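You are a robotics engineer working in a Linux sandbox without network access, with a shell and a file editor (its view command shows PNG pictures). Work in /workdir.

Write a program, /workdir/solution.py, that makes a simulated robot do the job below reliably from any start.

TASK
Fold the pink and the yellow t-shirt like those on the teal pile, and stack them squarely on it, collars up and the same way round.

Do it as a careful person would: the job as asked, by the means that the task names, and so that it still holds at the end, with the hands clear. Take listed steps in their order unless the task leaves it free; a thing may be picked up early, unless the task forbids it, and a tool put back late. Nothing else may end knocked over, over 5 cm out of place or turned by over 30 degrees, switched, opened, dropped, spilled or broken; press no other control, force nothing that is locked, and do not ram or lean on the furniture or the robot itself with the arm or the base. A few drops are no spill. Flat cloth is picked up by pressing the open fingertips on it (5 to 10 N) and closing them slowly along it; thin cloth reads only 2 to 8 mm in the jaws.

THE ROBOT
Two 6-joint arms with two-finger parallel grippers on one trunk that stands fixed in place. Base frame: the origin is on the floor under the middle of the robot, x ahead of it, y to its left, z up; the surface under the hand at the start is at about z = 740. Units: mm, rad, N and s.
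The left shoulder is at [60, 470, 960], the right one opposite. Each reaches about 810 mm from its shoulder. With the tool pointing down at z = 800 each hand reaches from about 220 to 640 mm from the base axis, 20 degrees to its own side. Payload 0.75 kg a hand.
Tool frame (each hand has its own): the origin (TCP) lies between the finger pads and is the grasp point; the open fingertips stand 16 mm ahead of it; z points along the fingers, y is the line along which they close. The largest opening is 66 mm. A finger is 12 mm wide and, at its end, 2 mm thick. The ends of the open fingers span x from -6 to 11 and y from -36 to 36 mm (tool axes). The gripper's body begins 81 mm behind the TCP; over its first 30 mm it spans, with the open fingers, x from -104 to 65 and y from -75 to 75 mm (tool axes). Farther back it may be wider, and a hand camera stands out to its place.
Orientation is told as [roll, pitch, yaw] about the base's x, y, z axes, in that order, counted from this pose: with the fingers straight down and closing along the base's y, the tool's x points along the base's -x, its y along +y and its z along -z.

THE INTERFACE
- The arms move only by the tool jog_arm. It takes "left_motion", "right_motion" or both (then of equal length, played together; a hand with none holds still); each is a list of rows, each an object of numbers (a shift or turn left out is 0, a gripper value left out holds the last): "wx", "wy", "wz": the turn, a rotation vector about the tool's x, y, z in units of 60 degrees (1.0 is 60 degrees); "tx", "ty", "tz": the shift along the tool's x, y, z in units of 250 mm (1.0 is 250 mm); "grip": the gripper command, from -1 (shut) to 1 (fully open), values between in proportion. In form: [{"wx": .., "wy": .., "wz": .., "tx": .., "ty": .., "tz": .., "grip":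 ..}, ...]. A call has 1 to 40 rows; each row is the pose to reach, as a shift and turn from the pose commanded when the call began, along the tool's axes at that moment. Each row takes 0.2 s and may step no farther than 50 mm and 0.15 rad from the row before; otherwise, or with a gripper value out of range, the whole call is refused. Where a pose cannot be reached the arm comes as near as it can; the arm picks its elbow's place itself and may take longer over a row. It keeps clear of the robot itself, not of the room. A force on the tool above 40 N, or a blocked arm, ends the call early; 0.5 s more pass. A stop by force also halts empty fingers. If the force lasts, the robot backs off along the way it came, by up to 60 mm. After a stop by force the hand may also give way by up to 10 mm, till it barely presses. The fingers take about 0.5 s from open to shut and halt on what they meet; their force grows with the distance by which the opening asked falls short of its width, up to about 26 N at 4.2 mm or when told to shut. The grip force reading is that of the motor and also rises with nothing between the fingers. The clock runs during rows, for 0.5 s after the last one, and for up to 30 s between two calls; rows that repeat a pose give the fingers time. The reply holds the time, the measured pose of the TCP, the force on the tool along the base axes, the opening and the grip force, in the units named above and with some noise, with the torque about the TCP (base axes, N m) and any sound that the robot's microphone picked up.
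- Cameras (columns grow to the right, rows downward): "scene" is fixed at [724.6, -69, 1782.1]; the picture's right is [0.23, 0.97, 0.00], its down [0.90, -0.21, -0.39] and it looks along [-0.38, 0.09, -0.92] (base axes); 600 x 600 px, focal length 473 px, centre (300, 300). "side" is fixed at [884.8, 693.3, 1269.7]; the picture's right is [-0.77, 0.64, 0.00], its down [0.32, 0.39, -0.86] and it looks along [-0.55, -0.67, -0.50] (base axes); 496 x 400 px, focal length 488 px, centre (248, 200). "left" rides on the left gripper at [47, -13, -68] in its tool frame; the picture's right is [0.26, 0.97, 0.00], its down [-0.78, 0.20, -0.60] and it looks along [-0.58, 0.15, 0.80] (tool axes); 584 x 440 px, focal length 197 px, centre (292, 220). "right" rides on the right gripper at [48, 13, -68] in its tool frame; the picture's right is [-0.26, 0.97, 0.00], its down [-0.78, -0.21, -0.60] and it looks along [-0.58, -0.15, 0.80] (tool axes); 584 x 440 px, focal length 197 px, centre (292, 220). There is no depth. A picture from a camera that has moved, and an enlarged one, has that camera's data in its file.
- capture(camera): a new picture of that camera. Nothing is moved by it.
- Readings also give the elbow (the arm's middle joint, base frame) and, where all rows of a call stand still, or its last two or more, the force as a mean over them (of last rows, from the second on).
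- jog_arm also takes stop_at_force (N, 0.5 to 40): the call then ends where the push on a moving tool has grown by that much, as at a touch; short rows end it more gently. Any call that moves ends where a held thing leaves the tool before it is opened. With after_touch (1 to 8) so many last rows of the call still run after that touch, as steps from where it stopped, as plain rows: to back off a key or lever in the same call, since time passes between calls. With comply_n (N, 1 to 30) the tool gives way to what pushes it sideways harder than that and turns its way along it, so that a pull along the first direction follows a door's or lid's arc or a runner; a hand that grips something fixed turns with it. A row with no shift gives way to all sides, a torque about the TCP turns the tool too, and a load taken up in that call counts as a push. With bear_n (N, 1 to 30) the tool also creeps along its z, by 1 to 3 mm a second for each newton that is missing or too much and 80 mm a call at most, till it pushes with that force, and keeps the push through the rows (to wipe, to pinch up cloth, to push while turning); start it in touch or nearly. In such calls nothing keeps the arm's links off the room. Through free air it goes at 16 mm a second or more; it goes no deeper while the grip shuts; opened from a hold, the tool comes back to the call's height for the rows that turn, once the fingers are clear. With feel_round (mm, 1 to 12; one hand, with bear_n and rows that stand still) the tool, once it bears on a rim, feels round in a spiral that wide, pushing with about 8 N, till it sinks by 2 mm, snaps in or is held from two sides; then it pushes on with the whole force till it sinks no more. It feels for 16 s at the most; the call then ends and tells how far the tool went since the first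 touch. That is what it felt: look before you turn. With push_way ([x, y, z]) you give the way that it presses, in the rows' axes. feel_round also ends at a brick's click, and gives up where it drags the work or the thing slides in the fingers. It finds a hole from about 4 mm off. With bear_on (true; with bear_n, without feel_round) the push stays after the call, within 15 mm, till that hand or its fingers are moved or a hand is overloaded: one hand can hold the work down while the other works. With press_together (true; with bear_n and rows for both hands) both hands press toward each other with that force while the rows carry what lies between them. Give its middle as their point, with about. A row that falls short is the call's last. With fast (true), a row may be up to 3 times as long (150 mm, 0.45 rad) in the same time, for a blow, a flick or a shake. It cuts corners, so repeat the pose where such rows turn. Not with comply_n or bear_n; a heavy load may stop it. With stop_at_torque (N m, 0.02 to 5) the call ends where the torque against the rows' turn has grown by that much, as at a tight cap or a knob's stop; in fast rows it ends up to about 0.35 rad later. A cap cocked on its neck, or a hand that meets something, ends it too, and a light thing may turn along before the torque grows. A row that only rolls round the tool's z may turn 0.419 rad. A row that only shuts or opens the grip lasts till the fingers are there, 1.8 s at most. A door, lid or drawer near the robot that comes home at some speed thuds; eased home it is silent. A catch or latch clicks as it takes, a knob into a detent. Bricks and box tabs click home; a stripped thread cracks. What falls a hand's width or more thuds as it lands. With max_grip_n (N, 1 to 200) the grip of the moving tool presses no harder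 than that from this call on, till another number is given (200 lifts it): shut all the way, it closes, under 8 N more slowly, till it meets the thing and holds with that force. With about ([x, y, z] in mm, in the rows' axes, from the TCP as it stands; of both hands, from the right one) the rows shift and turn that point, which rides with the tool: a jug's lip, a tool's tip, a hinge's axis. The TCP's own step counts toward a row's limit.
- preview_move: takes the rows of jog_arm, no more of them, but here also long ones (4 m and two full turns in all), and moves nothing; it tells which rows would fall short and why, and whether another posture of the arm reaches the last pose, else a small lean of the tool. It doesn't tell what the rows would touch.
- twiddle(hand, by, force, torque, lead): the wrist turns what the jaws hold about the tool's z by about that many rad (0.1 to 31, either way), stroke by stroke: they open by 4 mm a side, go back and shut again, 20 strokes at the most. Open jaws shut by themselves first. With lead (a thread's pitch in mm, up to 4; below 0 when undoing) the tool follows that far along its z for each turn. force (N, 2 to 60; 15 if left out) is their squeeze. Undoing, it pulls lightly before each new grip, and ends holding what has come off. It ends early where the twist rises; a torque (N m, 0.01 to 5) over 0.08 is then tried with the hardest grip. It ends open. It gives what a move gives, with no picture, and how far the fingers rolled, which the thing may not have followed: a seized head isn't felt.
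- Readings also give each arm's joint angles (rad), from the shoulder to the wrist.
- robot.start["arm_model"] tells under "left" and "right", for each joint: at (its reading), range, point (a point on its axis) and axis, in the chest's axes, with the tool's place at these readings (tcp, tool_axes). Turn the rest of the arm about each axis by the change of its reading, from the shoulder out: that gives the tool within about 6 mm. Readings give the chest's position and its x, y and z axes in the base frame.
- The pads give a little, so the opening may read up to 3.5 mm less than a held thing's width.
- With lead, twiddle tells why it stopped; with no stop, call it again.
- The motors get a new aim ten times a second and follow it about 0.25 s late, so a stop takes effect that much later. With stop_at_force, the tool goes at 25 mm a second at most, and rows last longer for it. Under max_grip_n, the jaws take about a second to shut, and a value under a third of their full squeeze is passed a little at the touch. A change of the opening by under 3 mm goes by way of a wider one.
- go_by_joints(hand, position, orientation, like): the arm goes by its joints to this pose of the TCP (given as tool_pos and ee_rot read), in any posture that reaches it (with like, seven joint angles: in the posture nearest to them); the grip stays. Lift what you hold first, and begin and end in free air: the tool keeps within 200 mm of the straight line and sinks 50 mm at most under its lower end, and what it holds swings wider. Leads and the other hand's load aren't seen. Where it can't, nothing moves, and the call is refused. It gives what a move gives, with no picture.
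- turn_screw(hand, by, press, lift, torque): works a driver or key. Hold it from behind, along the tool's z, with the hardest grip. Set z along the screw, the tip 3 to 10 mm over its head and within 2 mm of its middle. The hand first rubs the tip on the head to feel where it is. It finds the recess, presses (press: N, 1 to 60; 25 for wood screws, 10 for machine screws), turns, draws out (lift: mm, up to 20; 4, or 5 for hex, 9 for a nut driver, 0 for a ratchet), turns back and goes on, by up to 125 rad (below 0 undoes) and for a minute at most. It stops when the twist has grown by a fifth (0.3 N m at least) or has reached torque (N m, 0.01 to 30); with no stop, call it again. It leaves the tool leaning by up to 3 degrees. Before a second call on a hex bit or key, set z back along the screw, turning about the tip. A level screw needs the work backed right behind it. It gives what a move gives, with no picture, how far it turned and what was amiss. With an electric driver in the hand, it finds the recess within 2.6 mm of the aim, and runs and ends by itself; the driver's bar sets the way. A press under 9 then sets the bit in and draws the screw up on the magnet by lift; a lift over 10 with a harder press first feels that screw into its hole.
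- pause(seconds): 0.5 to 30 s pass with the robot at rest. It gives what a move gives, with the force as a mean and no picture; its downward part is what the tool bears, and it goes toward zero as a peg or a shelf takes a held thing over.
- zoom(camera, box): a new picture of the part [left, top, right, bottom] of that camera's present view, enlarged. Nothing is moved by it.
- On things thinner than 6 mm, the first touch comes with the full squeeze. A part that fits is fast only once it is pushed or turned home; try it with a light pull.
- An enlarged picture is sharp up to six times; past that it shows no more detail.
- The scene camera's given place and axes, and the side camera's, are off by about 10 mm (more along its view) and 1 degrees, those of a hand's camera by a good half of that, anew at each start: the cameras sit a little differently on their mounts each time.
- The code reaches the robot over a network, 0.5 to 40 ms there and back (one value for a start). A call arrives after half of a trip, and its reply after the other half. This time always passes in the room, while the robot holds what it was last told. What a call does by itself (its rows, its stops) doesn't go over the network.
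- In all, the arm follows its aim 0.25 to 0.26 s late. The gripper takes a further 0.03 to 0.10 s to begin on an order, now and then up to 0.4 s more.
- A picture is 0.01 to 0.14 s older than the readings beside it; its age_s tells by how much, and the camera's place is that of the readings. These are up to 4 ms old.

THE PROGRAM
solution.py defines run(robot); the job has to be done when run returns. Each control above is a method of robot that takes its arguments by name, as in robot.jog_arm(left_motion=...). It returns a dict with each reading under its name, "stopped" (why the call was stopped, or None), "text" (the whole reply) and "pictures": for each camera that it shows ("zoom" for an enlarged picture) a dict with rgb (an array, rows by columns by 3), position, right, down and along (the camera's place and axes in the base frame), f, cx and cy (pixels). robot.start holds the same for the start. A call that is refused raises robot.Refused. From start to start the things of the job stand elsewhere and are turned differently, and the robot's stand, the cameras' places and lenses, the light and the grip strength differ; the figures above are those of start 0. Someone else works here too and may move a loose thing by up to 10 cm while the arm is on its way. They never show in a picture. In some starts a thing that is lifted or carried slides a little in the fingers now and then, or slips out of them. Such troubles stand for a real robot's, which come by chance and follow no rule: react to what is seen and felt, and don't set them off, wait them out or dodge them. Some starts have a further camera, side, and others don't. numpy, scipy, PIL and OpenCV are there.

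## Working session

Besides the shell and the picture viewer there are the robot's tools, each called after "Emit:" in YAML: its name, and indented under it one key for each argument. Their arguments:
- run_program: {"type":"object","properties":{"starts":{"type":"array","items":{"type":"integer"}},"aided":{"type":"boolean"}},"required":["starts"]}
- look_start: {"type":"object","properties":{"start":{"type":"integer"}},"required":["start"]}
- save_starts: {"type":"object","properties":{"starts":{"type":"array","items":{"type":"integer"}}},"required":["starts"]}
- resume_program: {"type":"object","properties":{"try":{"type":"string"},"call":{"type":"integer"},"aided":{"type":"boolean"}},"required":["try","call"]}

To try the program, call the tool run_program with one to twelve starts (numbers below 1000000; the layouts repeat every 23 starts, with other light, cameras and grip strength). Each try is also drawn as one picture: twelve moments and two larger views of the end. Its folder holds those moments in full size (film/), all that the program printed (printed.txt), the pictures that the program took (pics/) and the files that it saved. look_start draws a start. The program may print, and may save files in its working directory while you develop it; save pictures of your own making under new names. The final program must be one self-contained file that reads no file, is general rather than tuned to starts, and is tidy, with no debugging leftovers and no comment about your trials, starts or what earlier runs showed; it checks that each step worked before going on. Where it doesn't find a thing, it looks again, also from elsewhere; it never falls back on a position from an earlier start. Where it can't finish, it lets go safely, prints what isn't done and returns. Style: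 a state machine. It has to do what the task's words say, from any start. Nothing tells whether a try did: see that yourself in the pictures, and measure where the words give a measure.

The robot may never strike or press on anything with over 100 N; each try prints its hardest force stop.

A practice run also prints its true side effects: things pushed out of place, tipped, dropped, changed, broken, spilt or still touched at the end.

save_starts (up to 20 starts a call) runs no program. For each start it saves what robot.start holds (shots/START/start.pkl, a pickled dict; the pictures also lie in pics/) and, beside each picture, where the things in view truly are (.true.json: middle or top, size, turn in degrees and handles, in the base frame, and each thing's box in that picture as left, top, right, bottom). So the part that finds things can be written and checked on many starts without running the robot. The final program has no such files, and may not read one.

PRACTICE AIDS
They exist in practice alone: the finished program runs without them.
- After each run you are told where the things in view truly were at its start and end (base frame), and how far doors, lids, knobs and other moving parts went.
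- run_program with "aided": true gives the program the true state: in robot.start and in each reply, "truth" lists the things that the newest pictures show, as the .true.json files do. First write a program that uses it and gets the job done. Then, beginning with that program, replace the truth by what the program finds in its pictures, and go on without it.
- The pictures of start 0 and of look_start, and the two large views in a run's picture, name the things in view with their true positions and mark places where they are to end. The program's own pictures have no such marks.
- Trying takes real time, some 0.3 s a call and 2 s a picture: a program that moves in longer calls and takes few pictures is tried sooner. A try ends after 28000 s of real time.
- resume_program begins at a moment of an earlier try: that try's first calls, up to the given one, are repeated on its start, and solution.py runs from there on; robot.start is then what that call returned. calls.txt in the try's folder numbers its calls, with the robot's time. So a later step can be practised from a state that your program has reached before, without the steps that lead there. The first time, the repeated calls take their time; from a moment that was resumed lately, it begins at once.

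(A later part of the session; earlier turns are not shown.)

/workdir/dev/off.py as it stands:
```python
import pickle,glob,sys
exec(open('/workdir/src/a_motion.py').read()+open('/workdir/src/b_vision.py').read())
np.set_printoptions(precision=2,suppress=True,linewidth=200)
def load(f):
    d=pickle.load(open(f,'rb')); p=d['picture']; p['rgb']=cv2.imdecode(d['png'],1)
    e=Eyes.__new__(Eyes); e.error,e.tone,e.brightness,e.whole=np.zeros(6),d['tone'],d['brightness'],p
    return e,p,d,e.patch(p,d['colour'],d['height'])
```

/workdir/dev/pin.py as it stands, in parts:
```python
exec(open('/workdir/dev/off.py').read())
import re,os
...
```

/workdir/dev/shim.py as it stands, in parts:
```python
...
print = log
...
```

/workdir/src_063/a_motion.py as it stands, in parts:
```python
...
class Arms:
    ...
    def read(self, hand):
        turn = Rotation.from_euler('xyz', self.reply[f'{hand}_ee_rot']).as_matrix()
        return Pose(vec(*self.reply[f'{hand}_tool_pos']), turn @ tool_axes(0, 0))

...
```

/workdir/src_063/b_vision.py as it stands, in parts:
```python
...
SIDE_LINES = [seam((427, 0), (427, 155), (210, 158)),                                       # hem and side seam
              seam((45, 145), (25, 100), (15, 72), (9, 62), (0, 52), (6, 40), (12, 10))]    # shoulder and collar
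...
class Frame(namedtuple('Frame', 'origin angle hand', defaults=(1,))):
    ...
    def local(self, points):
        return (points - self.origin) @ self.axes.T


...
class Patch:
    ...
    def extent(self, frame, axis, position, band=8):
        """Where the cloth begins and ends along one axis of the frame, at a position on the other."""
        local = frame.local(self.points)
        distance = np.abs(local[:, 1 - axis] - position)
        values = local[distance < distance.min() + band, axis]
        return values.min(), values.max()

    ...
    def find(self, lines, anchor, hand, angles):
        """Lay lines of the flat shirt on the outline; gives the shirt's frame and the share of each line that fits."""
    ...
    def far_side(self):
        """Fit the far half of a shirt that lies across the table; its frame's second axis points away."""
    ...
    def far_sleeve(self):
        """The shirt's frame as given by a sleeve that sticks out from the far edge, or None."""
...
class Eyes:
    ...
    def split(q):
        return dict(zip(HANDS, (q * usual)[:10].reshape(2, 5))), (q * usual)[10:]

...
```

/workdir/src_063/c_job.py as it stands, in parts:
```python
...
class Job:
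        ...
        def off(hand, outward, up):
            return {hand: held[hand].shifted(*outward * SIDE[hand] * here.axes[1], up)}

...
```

```bash
cd /workdir; cat > /tmp/v.py <<'E'
exec(open('/workdir/dev/off.py').read())
for s,k in ((133,249),(135,115),(133,166),(133,154),(135,236),(135,251),(133,100),(133,178)):
    p=load(glob.glob(f'/workdir/runs/063_start{s}/v*_{k}_*.pkl')[0])[3]; o=''
    for hand in 1,-1:
        for A in (np.arange(-33,34,3),np.arange(-15,16,3)):
            f,fits=p.find(SIDE_LINES,(427,140),hand,A-90*hand); al,ac=f.local(p.outline).T
            o+=f' | {f.angle:.0f} {fits[0]:.2f} {fits[1]:.2f} {((al < -20) | (al > 450) | (ac > np.where(al < 215, 265, 178))).mean():.2f}'
    print(s,k,o,p.far_sleeve() is not None)
E
python3 /tmp/v.py
```

```text
133 249  | -91 1.00 0.54 0.00 | -91 1.00 0.54 0.00 | 64 0.87 0.92 0.00 | 64 0.87 0.92 0.00 True
135 115  | -89 1.00 0.53 0.00 | -89 1.00 0.53 0.00 | 64 0.85 0.91 0.01 | 92 0.59 0.42 0.09 False
133 166  | -78 0.65 0.36 0.12 | -69 0.60 0.63 0.19 | 62 0.48 1.00 0.19 | 62 0.48 1.00 0.19 True
133 154  | -95 0.73 0.00 0.05 | -95 0.74 0.00 0.06 | 54 0.77 0.51 0.06 | 54 0.77 0.51 0.06 True
135 236  | -50 0.82 0.63 0.00 | -51 0.83 0.55 0.00 | 101 0.72 0.00 0.00 | 101 0.72 0.00 0.00 True
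135 251  | -67 0.86 0.81 0.06 | -68 0.87 0.81 0.06 | 66 0.58 0.90 0.16 | 78 0.77 0.97 0.00 True
133 100  | -103 0.60 0.00 0.15 | -86 0.58 0.00 0.11 | 42 0.73 0.36 0.04 | 40 0.71 0.44 0.05 True
133 178  | -81 0.69 0.66 0.16 | -81 0.69 0.66 0.16 | 60 0.87 0.69 0.05 | 60 0.87 0.69 0.05 True
```

```bash
cd /workdir; cat > dev/ss.py <<'E'
exec(open('/workdir/dev/off.py').read())
for d in sys.argv[1:]:
    fs=sorted(glob.glob(d+'/v*.pkl'),key=lambda f:int(re.search(r'/v(\d+)',f)[1]))
    for i,f in enumerate(fs):
        if 'second' in f and 'second' not in fs[i-1]:
            n=1
            while i+n<len(fs) and 'second' in fs[i+n]: n+=1
            if n==1: continue
            P=[load(g)[3] for g in fs[i:i+n+1]]; fr,_=P[0].far_side(); o=''
            for p in P:
                al,ac=fr.local(p.points).T; o+=' | %d %d/%d'%(p.extent(fr,1,250)[0],ac[al<210].max(),ac[al>290].max())
            print(d[-3:],o,'end',*['%d/%d'%P[-1].extent(fr,1,k) for k in (90,250,400)])
E
python3 dev/ss.py runs/063*
```

```text
128  | -93 231/159 | -85 96/93 | -111 72/69 | -133 45/47 | -157 22/26 end -153/20 -157/23 -148/22
128  | -90 240/158 | -84 93/88 | -106 68/66 | -120 54/54 | -134 40/39 end -139/40 -134/39 -122/35
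129  | -86 228/159 | -82 89/101 | -100 77/81 | -116 62/63 | -134 73/45 end -101/64 -134/48 -150/19
129  | -91 238/156 | -95 93/90 | -119 67/62 | -145 41/38 | -153 35/36 end -145/28 -153/38 -142/13
130  | -97 227/156 | -88 99/95 | -114 71/68 | -138 47/47 | -147 21/23 end -159/21 -147/20 -168/17
130  | -93 219/158 | -90 92/92 | -116 66/64 | -140 42/42 | -158 48/26 end -153/47 -158/30 -154/-2
130  | -94 239/158 | -95 89/93 | -116 69/68 | -139 45/45 | -156 31/31 end -135/29 -156/31 -151/24
131  | -96 231/157 | -90 90/95 | -114 58/69 | -124 54/57 | -142 63/41 end -129/62 -142/45 -145/28
131  | -96 230/156 | -92 93/95 | -116 63/69 | -136 45/48 | -158 35/28 end -150/31 -158/28 -155/22
133  | -91 229/157 | -89 83/83 | -103 69/69 | -117 56/55 | -121 37/42 end -120/32 -121/40 -132/38
134  | -93 241/158 | -91 67/83 | -95 67/77 | -99 82/77 end -88/80 -99/80 -90/65
134  | -93 234/159 | -97 83/78 | -109 68/66 | -123 54/54 | -137 37/36 end -130/31 -137/36 -130/25
135  | -101 225/157 | -99 87/85 | -105 66/69 | -107 61/64 end -100/61 -107/63 -115/55
136  | -102 231/158 | -104 86/88 | -126 63/56 | -144 44/43 | -137 24/35 end -165/11 -137/28 -109/32
136  | -101 236/158 | -103 34/80 | -104 34/74 | -107 87/75 end -78/87 -107/81 -103/60
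137  | -90 224/157 | -88 212/163 | -92 89/89 | -114 63/67 | -130 47/49 | -152 50/33 end -133/48 -152/35 -145/18
141  | -84 243/158 | -84 79/83 | -86 76/89 end -83/74 -86/81 -83/88
141  | -90 238/157 | -90 86/89 | -98 74/77 | -98 68/69 | -98 62/63 end -87/60 -98/65 -79/55
144  | -96 233/158 | -96 97/98 | -122 69/70 | -152 41/41 | -168 31/27 end -165/26 -168/25 -166/22
144  | -107 236/158 | -107 88/89 | -121 68/67 | -135 55/55 | -157 33/35 end -147/31 -157/36 -135/8
```

```bash
cd /workdir; for k in "129 294" "131 316" "128 290"; do set -- $k; grep -A16 "STATE scoop call $2" runs/063_start$1/log.txt | grep mv | python3 -c "
import sys,re
L=sys.stdin.read()
for h in 'lr': print(h,' '.join('%d:%d,%d,%d/%s'%(float(p.split()[1]),*map(float,e.split()),F) for p,e,F in re.findall(h+r':\[(.*?)\] e\[(.*?)\] Fz(\S+)',L)))"; done; grep -A6 "STATE scoop call 284" runs/063_start144/log.txt | cut -c1-170;  grep -A9 "STATE unstack" runs/063_start144/log.txt | sed -E 's/l:.*r:/r:/' | cut -c1-130; grep -B1 "stopped in" runs/063_start{129,131,144}/log.txt -h | grep -o "^STATE.*\|  mv#[0-9]* \|[lr]:\[[^]]*\]\|row.*hand)\|at [0-9]* N" | tr '\n' ' ' | sed 's/  mv#/\n/g; s/\. */ /g' | grep row | cut -c1-90
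```

```text
l 244:1,-4,3/3 247:-3,-1,8/21 246:-3,-2,1/1 246:-3,7,1/8 241:2,13,1/4 237:3,9,-1/6 221:-1,3,0/4 221:-1,3,0/4 221:0,3,0/4 221:0,3,0/3 221:0,3,0/3 221:0,3,0/3 221:0,3,0/3 221:0,3,0/4 221:0,3,0/3
r 75:-3,-1,-2/4 76:0,0,10/16 76:0,0,4/9 81:5,-6,4/14 87:10,-9,4/16 88:10,-9,4/12 95:14,-11,4/15 96:14,-11,2/10 96:14,-11,0/8 96:14,-11,-2/7 96:14,-11,-4/4 96:14,-11,-6/4 96:14,-11,-8/-0 96:14,-10,-10/-2 96:13,-10,-12/-5
l 245:4,-4,3/4 247:-3,-2,9/29 247:-3,-2,-1/2 245:-1,7,-1/10 240:3,11,-1/8 237:3,8,-2/5 219:-4,0,-2/4 219:-4,0,-2/4 219:-3,0,-2/4 219:-3,0,-2/4 219:-3,0,-1/4 219:-3,0,-1/3 219:-3,0,-1/3 219:-3,0,-1/4 219:-2,0,-1/4
r 66:-6,-2,-6/4 68:0,0,10/23 68:0,0,2/9 71:3,-7,2/16 79:9,-10,1/9 79:10,-9,1/15 86:14,-13,1/6 87:14,-11,0/9 87:14,-11,-3/7 87:14,-11,-5/2 87:14,-11,-7/1 87:14,-11,-9/-0 87:13,-11,-10/0 87:13,-11,-12/-2 86:13,-12,-15/-3
l 243:1,-3,7/4 245:-1,-2,10/20 244:-1,-2,3/6 244:-1,8,3/13 226:0,-1,4/5 225:3,9,3/9 207:0,0,4/4 198:0,1,4/5 194:0,2,3/4 194:1,0,3/3 211:2,-6,4/3 213:-1,-11,4/2 -134:-5,0,-3/2 -140:-8,-3,0/6
r 79:-3,5,6/4 78:-3,4,11/13 78:-3,4,6/7 83:3,-1,6/9 91:7,-4,6/12 100:10,-5,6/7 109:12,-6,7/7 119:13,-6,6/7 123:13,-6,6/10 130:3,2,5/2 110:-3,6,0/-4 106:-7,9,1/-5 -239:-3,5,2/-6 -240:-3,7,5/5
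STATE scoop call 284 t 340.9
  box [435. 166.] 2 210x173 ext [228. 190.]
  mv#287 t345.2 l:[372. 250.  88.] e[-5.  5. -6.] Fz4 w60.7 r:[374.  84.  88.] e[-8.  1. -6.] Fz4 w60.9  
  mv#290 t348.2 l:[371. 252.  28.] e[0. 0. 0.] Fz5 w60.5 r:[382.  84.  26.] e[0. 0. 0.] Fz-0 w60.2 stopped in row 3 (left hand): the force on the tool passed its limit at
  mv#290 t348.2 l:[371. 252.  28.] e[0. 0. 0.] Fz5 w60.5 r:[382.  84.  26.] e[0. 0. 0.] Fz-0 w60.2 stopped in row 3 (left hand): the force on the tool passed its limit at
scoop: a move ended early: stopped in row 3 (left hand): the force on the tool passed its limit at 43 N (the readings are from after the stop); the commanded pose is now 
  mv#291 t351.8 l:[330. 476. 243.] e[ 0. -4. -2.] Fz1 w32.4 r:[ 331. -475.  239.] e[ 1.  4. -6.] Fz1 w33.5  
STATE unstack call 371 t 443.3
  pinch {'right': array([ 392., -148.])}
  mv#374 t445.8 r:[ 390. -150.  113.] e[-1. -1.  1.] Fz1 w36.3  
  mv#376 t447.9 r:[ 391. -150.   61.] e[1. 0. 4.] Fz2 w0.3  
  mv#377 t450.2 r:[ 390. -151.   58.] e[3. 2. 8.] Fz6 w0.0  
  mv#378 t452.4 r:[ 390. -152.   57.] e[ 6.  3. 11.] Fz7 w3.2  
  mv#379 t453.6 r:[ 390. -152.  132.] e[0. 0. 0.] Fz2 w0.2 stopped in row 4 (right hand): the held thing left the tool; the comman
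unstack: a move ended early: stopped in row 4 (right hand): the held thing left the tool; the commanded pose is now the measured o
  mv#380 t455.7 r:[ 326. -475.  240.] e[-4.  5. -5.] Fz1 w32.6  
STATE unstack call 380 t 455.7
  pinch {'right': array([ 392., -148.])}
  mv#383 t457.5 r:[ 389. -146.  113.] e[-3.  2.  2.] Fz3 w35.8  
  mv#385 t459.4 r:[ 393. -150.   58.] e[1. 4. 2.] Fz6 w2.2  
  mv#386 t461.6 r:[ 395. -146.  542.] e[-2. -3. -6.] Fz-13 w2.2  
  mv#387 t463.1 r:[ 400. -140.  548.] e[-2. -2. -6.] Fz-5 w2.2  
  mv#388 t466.0 r:[350.  95.  29.] e[ 2.  0. -2.] Fz4 w2.2  
  mv#389 t468.2 r:[348.  93. 109.] e[ -0.  -2. -23.] Fz-4 w0.0  
  mv#390 t470.2 r:[ 329. -476.  243.] e[-1.  4. -2.] Fz1 w0.0  
STATE plan call 390 t 470.2
176  l:[199 757 289 ] r:[ 279 -334 5 ] row 4 (right hand): the force on the tool passed it
177  l:[199 757 289 ] r:[ 284 -349 4 ] row 6 (right hand): the force on the tool passed it
178  l:[199 757 289 ] r:[ 284 -352 4 ] row 6 (right hand): the force on the tool passed it
184  l:[326 485 241 ] r:[ 289 -322 5 ] row 4 (right hand): the force on the tool passed it
188  l:[202 757 286 ] r:[ 312 -555 4 ] row 4 (right hand): the force on the tool passed it
58  l:[457 297 2 ] r:[ 205 -765 283 ] row 4 (left hand): the force on the tool passed its 
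170  l:[201 754 286 ] r:[ 269 -331 4 ] row 4 (right hand): the force on the tool passed it
290  l:[371 252 28 ] r:[382 84 26 ] row 3 (left hand): the force on the tool passed its li
290  l:[371 252 28 ] r:[382 84 26 ] row 3 (left hand): the force on the tool passed its li
379  l:[200 751 295 ] r:[ 390 -152 132 ] row 4 (right hand): the held thing left the tool;
```

```bash
cd /workdir && wc -l src/*.py && ls dev runs | head -120
```

```text
  340 src/a_motion.py
  315 src/b_vision.py
  758 src/c_job.py
 1413 total
dev:
b.sh
cal.py
cov.py
dims.py
drift.py
e_cal.py
e_pinch.py
e_sc.py
e_tr.py
e_u.py
ed.py
f.sh
fake.py
fs.py
g.py
grid.py
h1.py
h2.py
h_end.py
h_fold.py
h_smoke.py
hv.py
l.sh
lib.py
mont.py
off.py
pin.py
reg.py
s.py
s.sh
sc.py
shim.py
smoke.sh
ss.py
t_col.py
t_find.py
t_vis.py
td.py
tile.py
top.py
vp.py
x.sh

runs:
003_start0
004_start0
005_start0
006_start15
006_start2
006_start7
007_start1
007_start15
007_start17
007_start2
007_start5
007_start7
008_start2
009_start2
010_start2
011_start2
012_start11
012_start13
012_start14
012_start15
012_start16
012_start17
012_start2
012_start29
012_start31
012_start5
012_start6
012_start8
013_start15
014_start15
015_start15
016_start15
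017_start15
018_start15
019_start15
020_start15
021_start15
022_start15
023_start15
024_start15
025_start15
026_start15
027_start15
028_start15
029_start15
030_start15
031_start15
032_start15
033_start15
034_start15
035_start15
036_start15
037_start15
038_start15
039_start15
040_start15
041_start15
042_start15
043_start15
044_start15
045_start15
046_start15
047_start15
048_start15
049_start15
050_start15
051_start1
051_start15
051_start3
051_start8
052_start1
052_start15
052_start16
052_start19
052_start20
```

```bash
cd /workdir && cat src/a_motion.py
```

```text
"""Fold the pink and the yellow t-shirt and stack them on the teal pile.

Each shirt is shaken out, laid flat across the table, folded in from both sides
and halved. The pile is then slid to where both hands reach it, the folded
shirts are turned over onto it, and it is slid back to its place.
Lengths are in mm, angles in degrees, and heights count from the table top.
"""
import re
from collections import Counter, namedtuple

import cv2
import numpy as np
from scipy import ndimage
from scipy.optimize import least_squares
from scipy.spatial import cKDTree
from scipy.spatial.transform import Rotation, Slerp

LEFT, RIGHT = HANDS = ('left', 'right')
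SIDE = {LEFT: 1, RIGHT: -1}
OTHER = {LEFT: RIGHT, RIGHT: LEFT}
TABLE_Z = 740.


class Mishap(Exception):
    """A step did not go as planned."""


class Moved(Mishap):
    """Someone else has moved the thing that the hand was going for."""


def vec(*values):
    return np.array(values, float)


def norm(v):
    return np.linalg.norm(v, axis=-1)


def unit(v):
    return v / (norm(v) + 1e-9)


def toward(angle):
    return vec(np.cos(np.radians(angle)), np.sin(np.radians(angle)))


def angle_of(v):
    return np.degrees(np.arctan2(v[1], v[0]))


def wrap(angle, period=360):
    return (angle + period / 2) % period - period / 2


# ---------------------------------------------------------------- kinematics

SHOULDER = {LEFT: vec(60, 470, 960), RIGHT: vec(60, -470, 960)}
UPPER_ARM, FOREARM, HAND, FINGERTIP, ELBOW_OFFSET = 305.9, 300., 200., 16., 0.1974
SWINGS, TILTS = (a.ravel() for a in np.meshgrid(np.arange(-90, 91, 2.), np.arange(-30, 120, 1.)))
LEANS = np.radians(sorted(np.arange(-90, 110, .5), key=abs))


class Pose(namedtuple('Pose', 'tcp axes')):
    def shifted(self, x=0., y=0., z=0.):
        return Pose(self.tcp + vec(x, y, z), self.axes)

    @property
    def tip(self):
        return self.tcp + self.axes @ vec(2.5, 0, FINGERTIP)

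    @property
    def lowest(self):
        return self.tip[2] - 8.5 * abs(self.axes[2, 0])


def forearm(hand, wrist, slack=0.):
    """Whether the wrist is in reach, the arm's bearing and the forearm's angle from straight up (rad)."""
    w = wrist - SHOULDER[hand]
    radius = np.hypot(w[..., 0], w[..., 1]) + slack
    span, slope = np.hypot(radius, w[..., 2]), np.arctan2(radius, w[..., 2])

    def corner(near, far):
        return np.arccos(np.clip((near ** 2 + span ** 2 - far ** 2) / (2 * near * span), -1, 1))

    in_reach = (span < 597) & (slope - corner(UPPER_ARM, FOREARM) - ELBOW_OFFSET < 1.2)
    return in_reach, np.arctan2(w[..., 1], w[..., 0]), slope + corner(FOREARM, UPPER_ARM)


def feasible(hand, tcp, fingers, slack=0.):
    """Whether the arm gets there without passing through a straight wrist."""
    in_reach, bearing, slope = forearm(hand, tcp - fingers * HAND, slack)
    outward = fingers[..., 0] * np.cos(bearing) + fingers[..., 1] * np.sin(bearing)
    inward = SIDE[hand] * (fingers[..., 0] * np.sin(bearing) - fingers[..., 1] * np.cos(bearing))
    bend = outward * np.cos(slope) - fingers[..., 2] * np.sin(slope)
    return in_reach & (bend + 3 * np.maximum(0, inward - .15) > .17)


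def pointing(heading, tilt):
    heading, tilt = np.broadcast_arrays(np.radians(heading), np.radians(tilt))
    return np.stack([np.sin(tilt) * np.cos(heading), np.sin(tilt) * np.sin(heading), -np.cos(tilt)], -1)


def tool_axes(heading, tilt, roll=0.):
    return Rotation.from_euler('ZYZ', [heading, -tilt, roll], degrees=True).as_matrix() @ np.diag([-1., 1., -1.])


def steepest(height):
    """The tilt at which the gripper's body still clears the table."""
    return np.interp(height, [2, 40, 120], [52, 72, 120])


def reach(height):
    """How far from its shoulder a hand's fingertips get at this height."""
    fingers = pointing(0, np.arange(30, steepest(height) + 1, 2.))
    radii = np.arange(450, 820, 2.)
    tips = vec(*SHOULDER[LEFT][:2], TABLE_Z + height) + radii[:, None, None] * vec(1, 0, 0)
    return radii[feasible(LEFT, tips - FINGERTIP * fingers, fingers, 6).any(1)].max(initial=450)


def overreach(hand, xy, height=0.):
    return norm(xy - SHOULDER[hand][:2]) - reach(height)


def farthest_x(hand, y, height):
    return SHOULDER[hand][0] + np.sqrt(max(0, reach(height) ** 2 - (y - SHOULDER[hand][1]) ** 2))


def crossing(x, height=0.):
    """How far a hand gets past the robot's middle at this x."""
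    return np.sqrt(max(0, reach(height) ** 2 - (x - SHOULDER[LEFT][0]) ** 2)) - SHOULDER[LEFT][1]


def radial(hand, xy):
    return angle_of(vec(*xy) - SHOULDER[hand][:2])


def at(hand, xy, height, heading=None, tilt=0., roll=0., gap=0.):
    """The feasible pose nearest to the wish, with the lowest corner of the fingertips at xy and height.

    The fingers lean by tilt toward heading (outward from the shoulder if None); gap is the jaws' opening.
    """
    xy = vec(*xy)
    xy -= max(0, overreach(hand, xy, height)) * toward(radial(hand, xy))
    headings = (radial(hand, xy) if heading is None else heading) + SWINGS
    tip, fingers = vec(*xy, TABLE_Z + height), pointing(headings, TILTS)
    allowed = feasible(hand, tip - FINGERTIP * fingers, fingers, 3) & (TILTS <= steepest(height) + 1)
    best = np.where(allowed, 2 * SWINGS ** 2 + (TILTS - tilt) ** 2, np.inf).argmin()
    if not allowed[best]:
        raise Mishap(f'the {hand} hand does not reach {tip.round()}')
    if abs(roll) > 165:
        _, bearing, slope = forearm(hand, tip - (HAND + FINGERTIP) * fingers[best])
        hinge = unit(np.cross(pointing(np.degrees(bearing), 180 - np.degrees(slope)), fingers[best]))
        limit = 168 + np.degrees(np.arccos(np.clip(hinge @ tool_axes(headings[best], TILTS[best])[:, 1], -1, 1)))
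        roll = np.clip(roll, -limit, limit)
    axes = tool_axes(headings[best], TILTS[best], roll)
    low = np.clip(-4 * axes[2], -1, 1)
    return Pose(tip - axes @ vec(2.5 + 8.5 * low[0], gap / 2 * low[1], FINGERTIP), axes)


def with_joints_turned(hand, pose, turns):
    """The pose that results when the arm's first five joints are turned by these angles."""
    shoulder, wrist = SHOULDER[hand], pose.tcp - HAND * pose.axes[:, 2]
    bearing, slope = np.degrees(forearm(hand, wrist)[1:])
    along, level = pointing(bearing, 180 - slope), pointing(bearing + 90, 90)
    points = shoulder, shoulder, wrist - FOREARM * along, wrist, wrist
    axes = np.stack([vec(0, 0, 1), level, level, along, unit(np.cross(along, pose.axes[:, 2]))])
    for point, turn in zip(points[::-1], Rotation.from_rotvec(axes * np.radians(turns)[:, None]).as_matrix()[::-1]):
        pose = Pose(point + turn @ (pose.tcp - point), turn @ pose.axes)
    return pose


def leaned(hand, tcp, axes):
    """The axes, leaned outward or inward by as little as makes the pose feasible."""
    if feasible(hand, tcp, axes[:, 2]):
        return axes
    turns = Rotation.from_rotvec(LEANS[:, None] * vec(*toward(radial(hand, tcp[:2]) - 90), 0))
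    return turns[int(feasible(hand, tcp, turns.apply(axes[:, 2])).argmax())].as_matrix() @ axes


# -------------------------------------------------------------------- motion

SHUT, AJAR, OPEN = -1., -.3, 1.
HELD_WIDTH, TWO_LAYERS, BOTH_HALVES = .6, 1.5, 5.4
SLOW_STEP = 40.
Leg = namedtuple('Leg', 'poses grip step rows', defaults=(None, 70., 1))


def raised(poses, z):
    return {hand: pose.shifted(z=z) for hand, pose in poses.items()}


def pressing(hand, xy, top, share, *posture):
    """The pose at which the soft arm presses with about share times 10 N on a thing this high, without skidding."""
    radius = norm(xy - SHOULDER[hand][:2])
    back, down = (share * np.interp(radius, [330, 520, 700], way) for way in ([4, 6, 15], [4, 10, 19]))
    return at(hand, xy - back * toward(radial(hand, xy)), top - down, *posture)


def rest(rows):
    return Leg({}, rows=rows)


def aside(*hands):
    """A leg that clears the view of the table's middle."""
    return Leg({h: at(h, (330, 480 * SIDE[h]), 245) for h in hands}, step=120)


def parked(*hands):
    """A leg that clears the view of the whole table."""
    return Leg({h: at(h, (200, 760 * SIDE[h]), 295) for h in hands}, step=120)


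def sides(frame, along, half, height, tilt, roll, gap=0., grip=None, step=50., rows=1):
    """A leg with the hands pointing at each other from both sides of the frame's first axis."""
    return Leg({h: at(h, frame.point(along, half * SIDE[h]), height, frame.angle - 85 * SIDE[h], tilt, roll * SIDE[h], gap)
                for h in HANDS}, grip, step, rows)


class Arms:
    def __init__(self, robot):
        self.robot = robot
        self.reply = robot.start
        self.offsets = {h: np.zeros(5) for h in HANDS}      # by how much each joint stands off its reading
        self.sent = {h: self.read(h) for h in HANDS}        # the last commanded poses, as the robot reckons them
        self.aim = dict(self.sent)                          # and as they truly are

    def read(self, hand):
        turn = Rotation.from_euler('xyz', self.reply[f'{hand}_ee_rot']).as_matrix()
        return Pose(vec(*self.reply[f'{hand}_tool_pos']), turn @ tool_axes(0, 0))

    def measured(self, hand):
        return with_joints_turned(hand, self.read(hand), self.offsets[hand])

    def set_offsets(self, offsets):
        self.offsets = offsets
        self.aim = {h: with_joints_turned(h, self.sent[h], offsets[h]) for h in HANDS}

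    def camera_error(self, hand):
        """By how much the hand's camera is shifted and turned from where it is read."""
        read, true = self.read(hand), self.measured(hand)
        shift = true.tcp - read.tcp + (true.axes - read.axes) @ vec(48, -13 * SIDE[hand], -68)
        return np.r_[shift, np.degrees(Rotation.from_matrix(true.axes @ read.axes.T).as_rotvec())]

    def lag(self, hand):
        return self.measured(hand).tcp - self.aim[hand].tcp

    def span(self):
        return norm(self.measured(LEFT).tip - self.measured(RIGHT).tip)

    def support(self, hand):
        return self.reply[f'{hand}_contact_force'][2]

    def opening(self, hand):
        return self.reply[f'{hand}_gripper_width']

    def holds(self, hand):
        return HELD_WIDTH < self.opening(hand) < 19

    def holding(self):
        return [h for h in HANDS if self.holds(h)]

    def require_hold(self, *hands):
        for hand in hands:
            if not self.holds(hand):
                raise Mishap(f'the {hand} hand has lost the cloth')

    def rows(self, legs):
        """Cut the legs into rows: each is the number of its leg and a pose for every hand that the legs move."""
        here = {h: self.aim[h] for h in HANDS if any(h in leg.poses for leg in legs)}
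        rows, fine = [], np.linspace(0, 1, 31)
        for number, leg in enumerate(legs):
            goal, turns, cost = {**here, **leg.poses}, {}, np.full(30, 1e-6)
            for h in here:
                way = goal[h].tcp - here[h].tcp
                plain = Slerp([0, 1], Rotation.from_matrix([here[h].axes, goal[h].axes]))(fine).as_matrix()
                turns[h] = Rotation.from_matrix(
                    [plain[0]] + [leaned(h, here[h].tcp + k * way, a) for k, a in zip(fine[1:], plain[1:])])
                turning = (turns[h][1:] * turns[h][:-1].inv()).magnitude() / (.35 if leg.step > 90 else .28)
                cost = np.maximum(cost, np.maximum(norm(way) / 30 / leg.step, turning))
            total = np.r_[0, np.cumsum(cost)]
            count = int(max(leg.rows, np.ceil(total[-1])))
            shares = np.interp(np.linspace(0, total[-1], count + 1)[1:], total, fine)
            axes = {h: Slerp(fine, turns[h])(shares).as_matrix() for h in here}
            rows += [(number, {h: Pose(here[h].tcp + k * (goal[h].tcp - here[h].tcp), axes[h][i]) for h in here})
                     for i, k in enumerate(shares)]
            here = rows[-1][1]
        return rows

    def uncorrected(self, hand, pose):
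        return with_joints_turned(hand, pose, -self.offsets[hand])

    def encode(self, hand, pose, leg):
        (origin, axes), pose = self.sent[hand], self.uncorrected(hand, pose)
        shift = axes.T @ (pose.tcp - origin) / 250
        turn = Rotation.from_matrix(axes.T @ pose.axes).as_rotvec() / (np.pi / 3)
        row = dict(zip(('tx', 'ty', 'tz', 'wx', 'wy', 'wz'), map(float, (*shift, *turn))))
        return {**row, 'grip': float(leg.grip)} if hand in leg.poses and leg.grip is not None else row

    def move(self, *legs):
        """Play the legs. Speed alone can trip the force limit, so a fast leg that is stopped goes on slowly."""
        rows = self.rows(legs)
        for part in (rows[first:first + 40] for first in range(0, len(rows), 40)):
            ends = part[-1][1]
            motions = {f'{h}_motion': [self.encode(h, poses[h], legs[number]) for number, poses in part] for h in ends}
            try:
                self.reply = self.robot.jog_arm(fast=True, **motions)
            except self.robot.Refused as refusal:
                raise Mishap(f'a move was refused: {refusal}') from refusal
            stopped = self.reply['stopped']
            if stopped or 'out of reach' in self.reply['text']:
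                for h in HANDS if stopped else ends:
                    self.aim[h], self.sent[h] = self.measured(h), self.read(h)
                row = re.search(r'row (\d+).*force', stopped or '')
                begun = [number for number, _ in part[:int(row[1])] if legs[number].poses] if row else []
                if not begun or legs[begun[-1]].step <= SLOW_STEP:
                    raise Mishap(f"a move ended early: {stopped or 'out of reach'}")
                self.move(*(leg._replace(step=min(leg.step, SLOW_STEP)) for leg in legs[begun[-1]:]))
                return
            for h, pose in ends.items():
                self.aim[h], self.sent[h] = pose, self.uncorrected(h, pose)

    def let_go(self, *hands):
        """Open the hands and lift them; cloth that is still found between the fingers is shaken off."""
        poses = {h: self.aim[h] for h in hands}
        loosen = [Leg(raised(poses, 1), AJAR), Leg(raised(poses, 20), AJAR, rows=2), Leg(raised(poses, 45), .2)]
        for _ in range(3):
            self.move(*loosen, Leg(raised(poses, 100)), Leg(raised(poses, 101), SHUT))
            poses = {h: pose for h, pose in poses.items() if self.holds(h)}
            if not poses:
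                return
            loosen = [Leg({h: pose.shifted(*shift) for h, pose in poses.items()}, OPEN, step=140)
                      for shift in [(0, 0, 100), (40, 0, 30), (-20, 30, 110), (0, -40, 30), (0, 0, 110), (0, 0, 20)]]
        raise Mishap('the cloth clings to the fingers')

    def release(self, *hands):
        self.let_go(*hands)
        self.move(aside(*hands))
```

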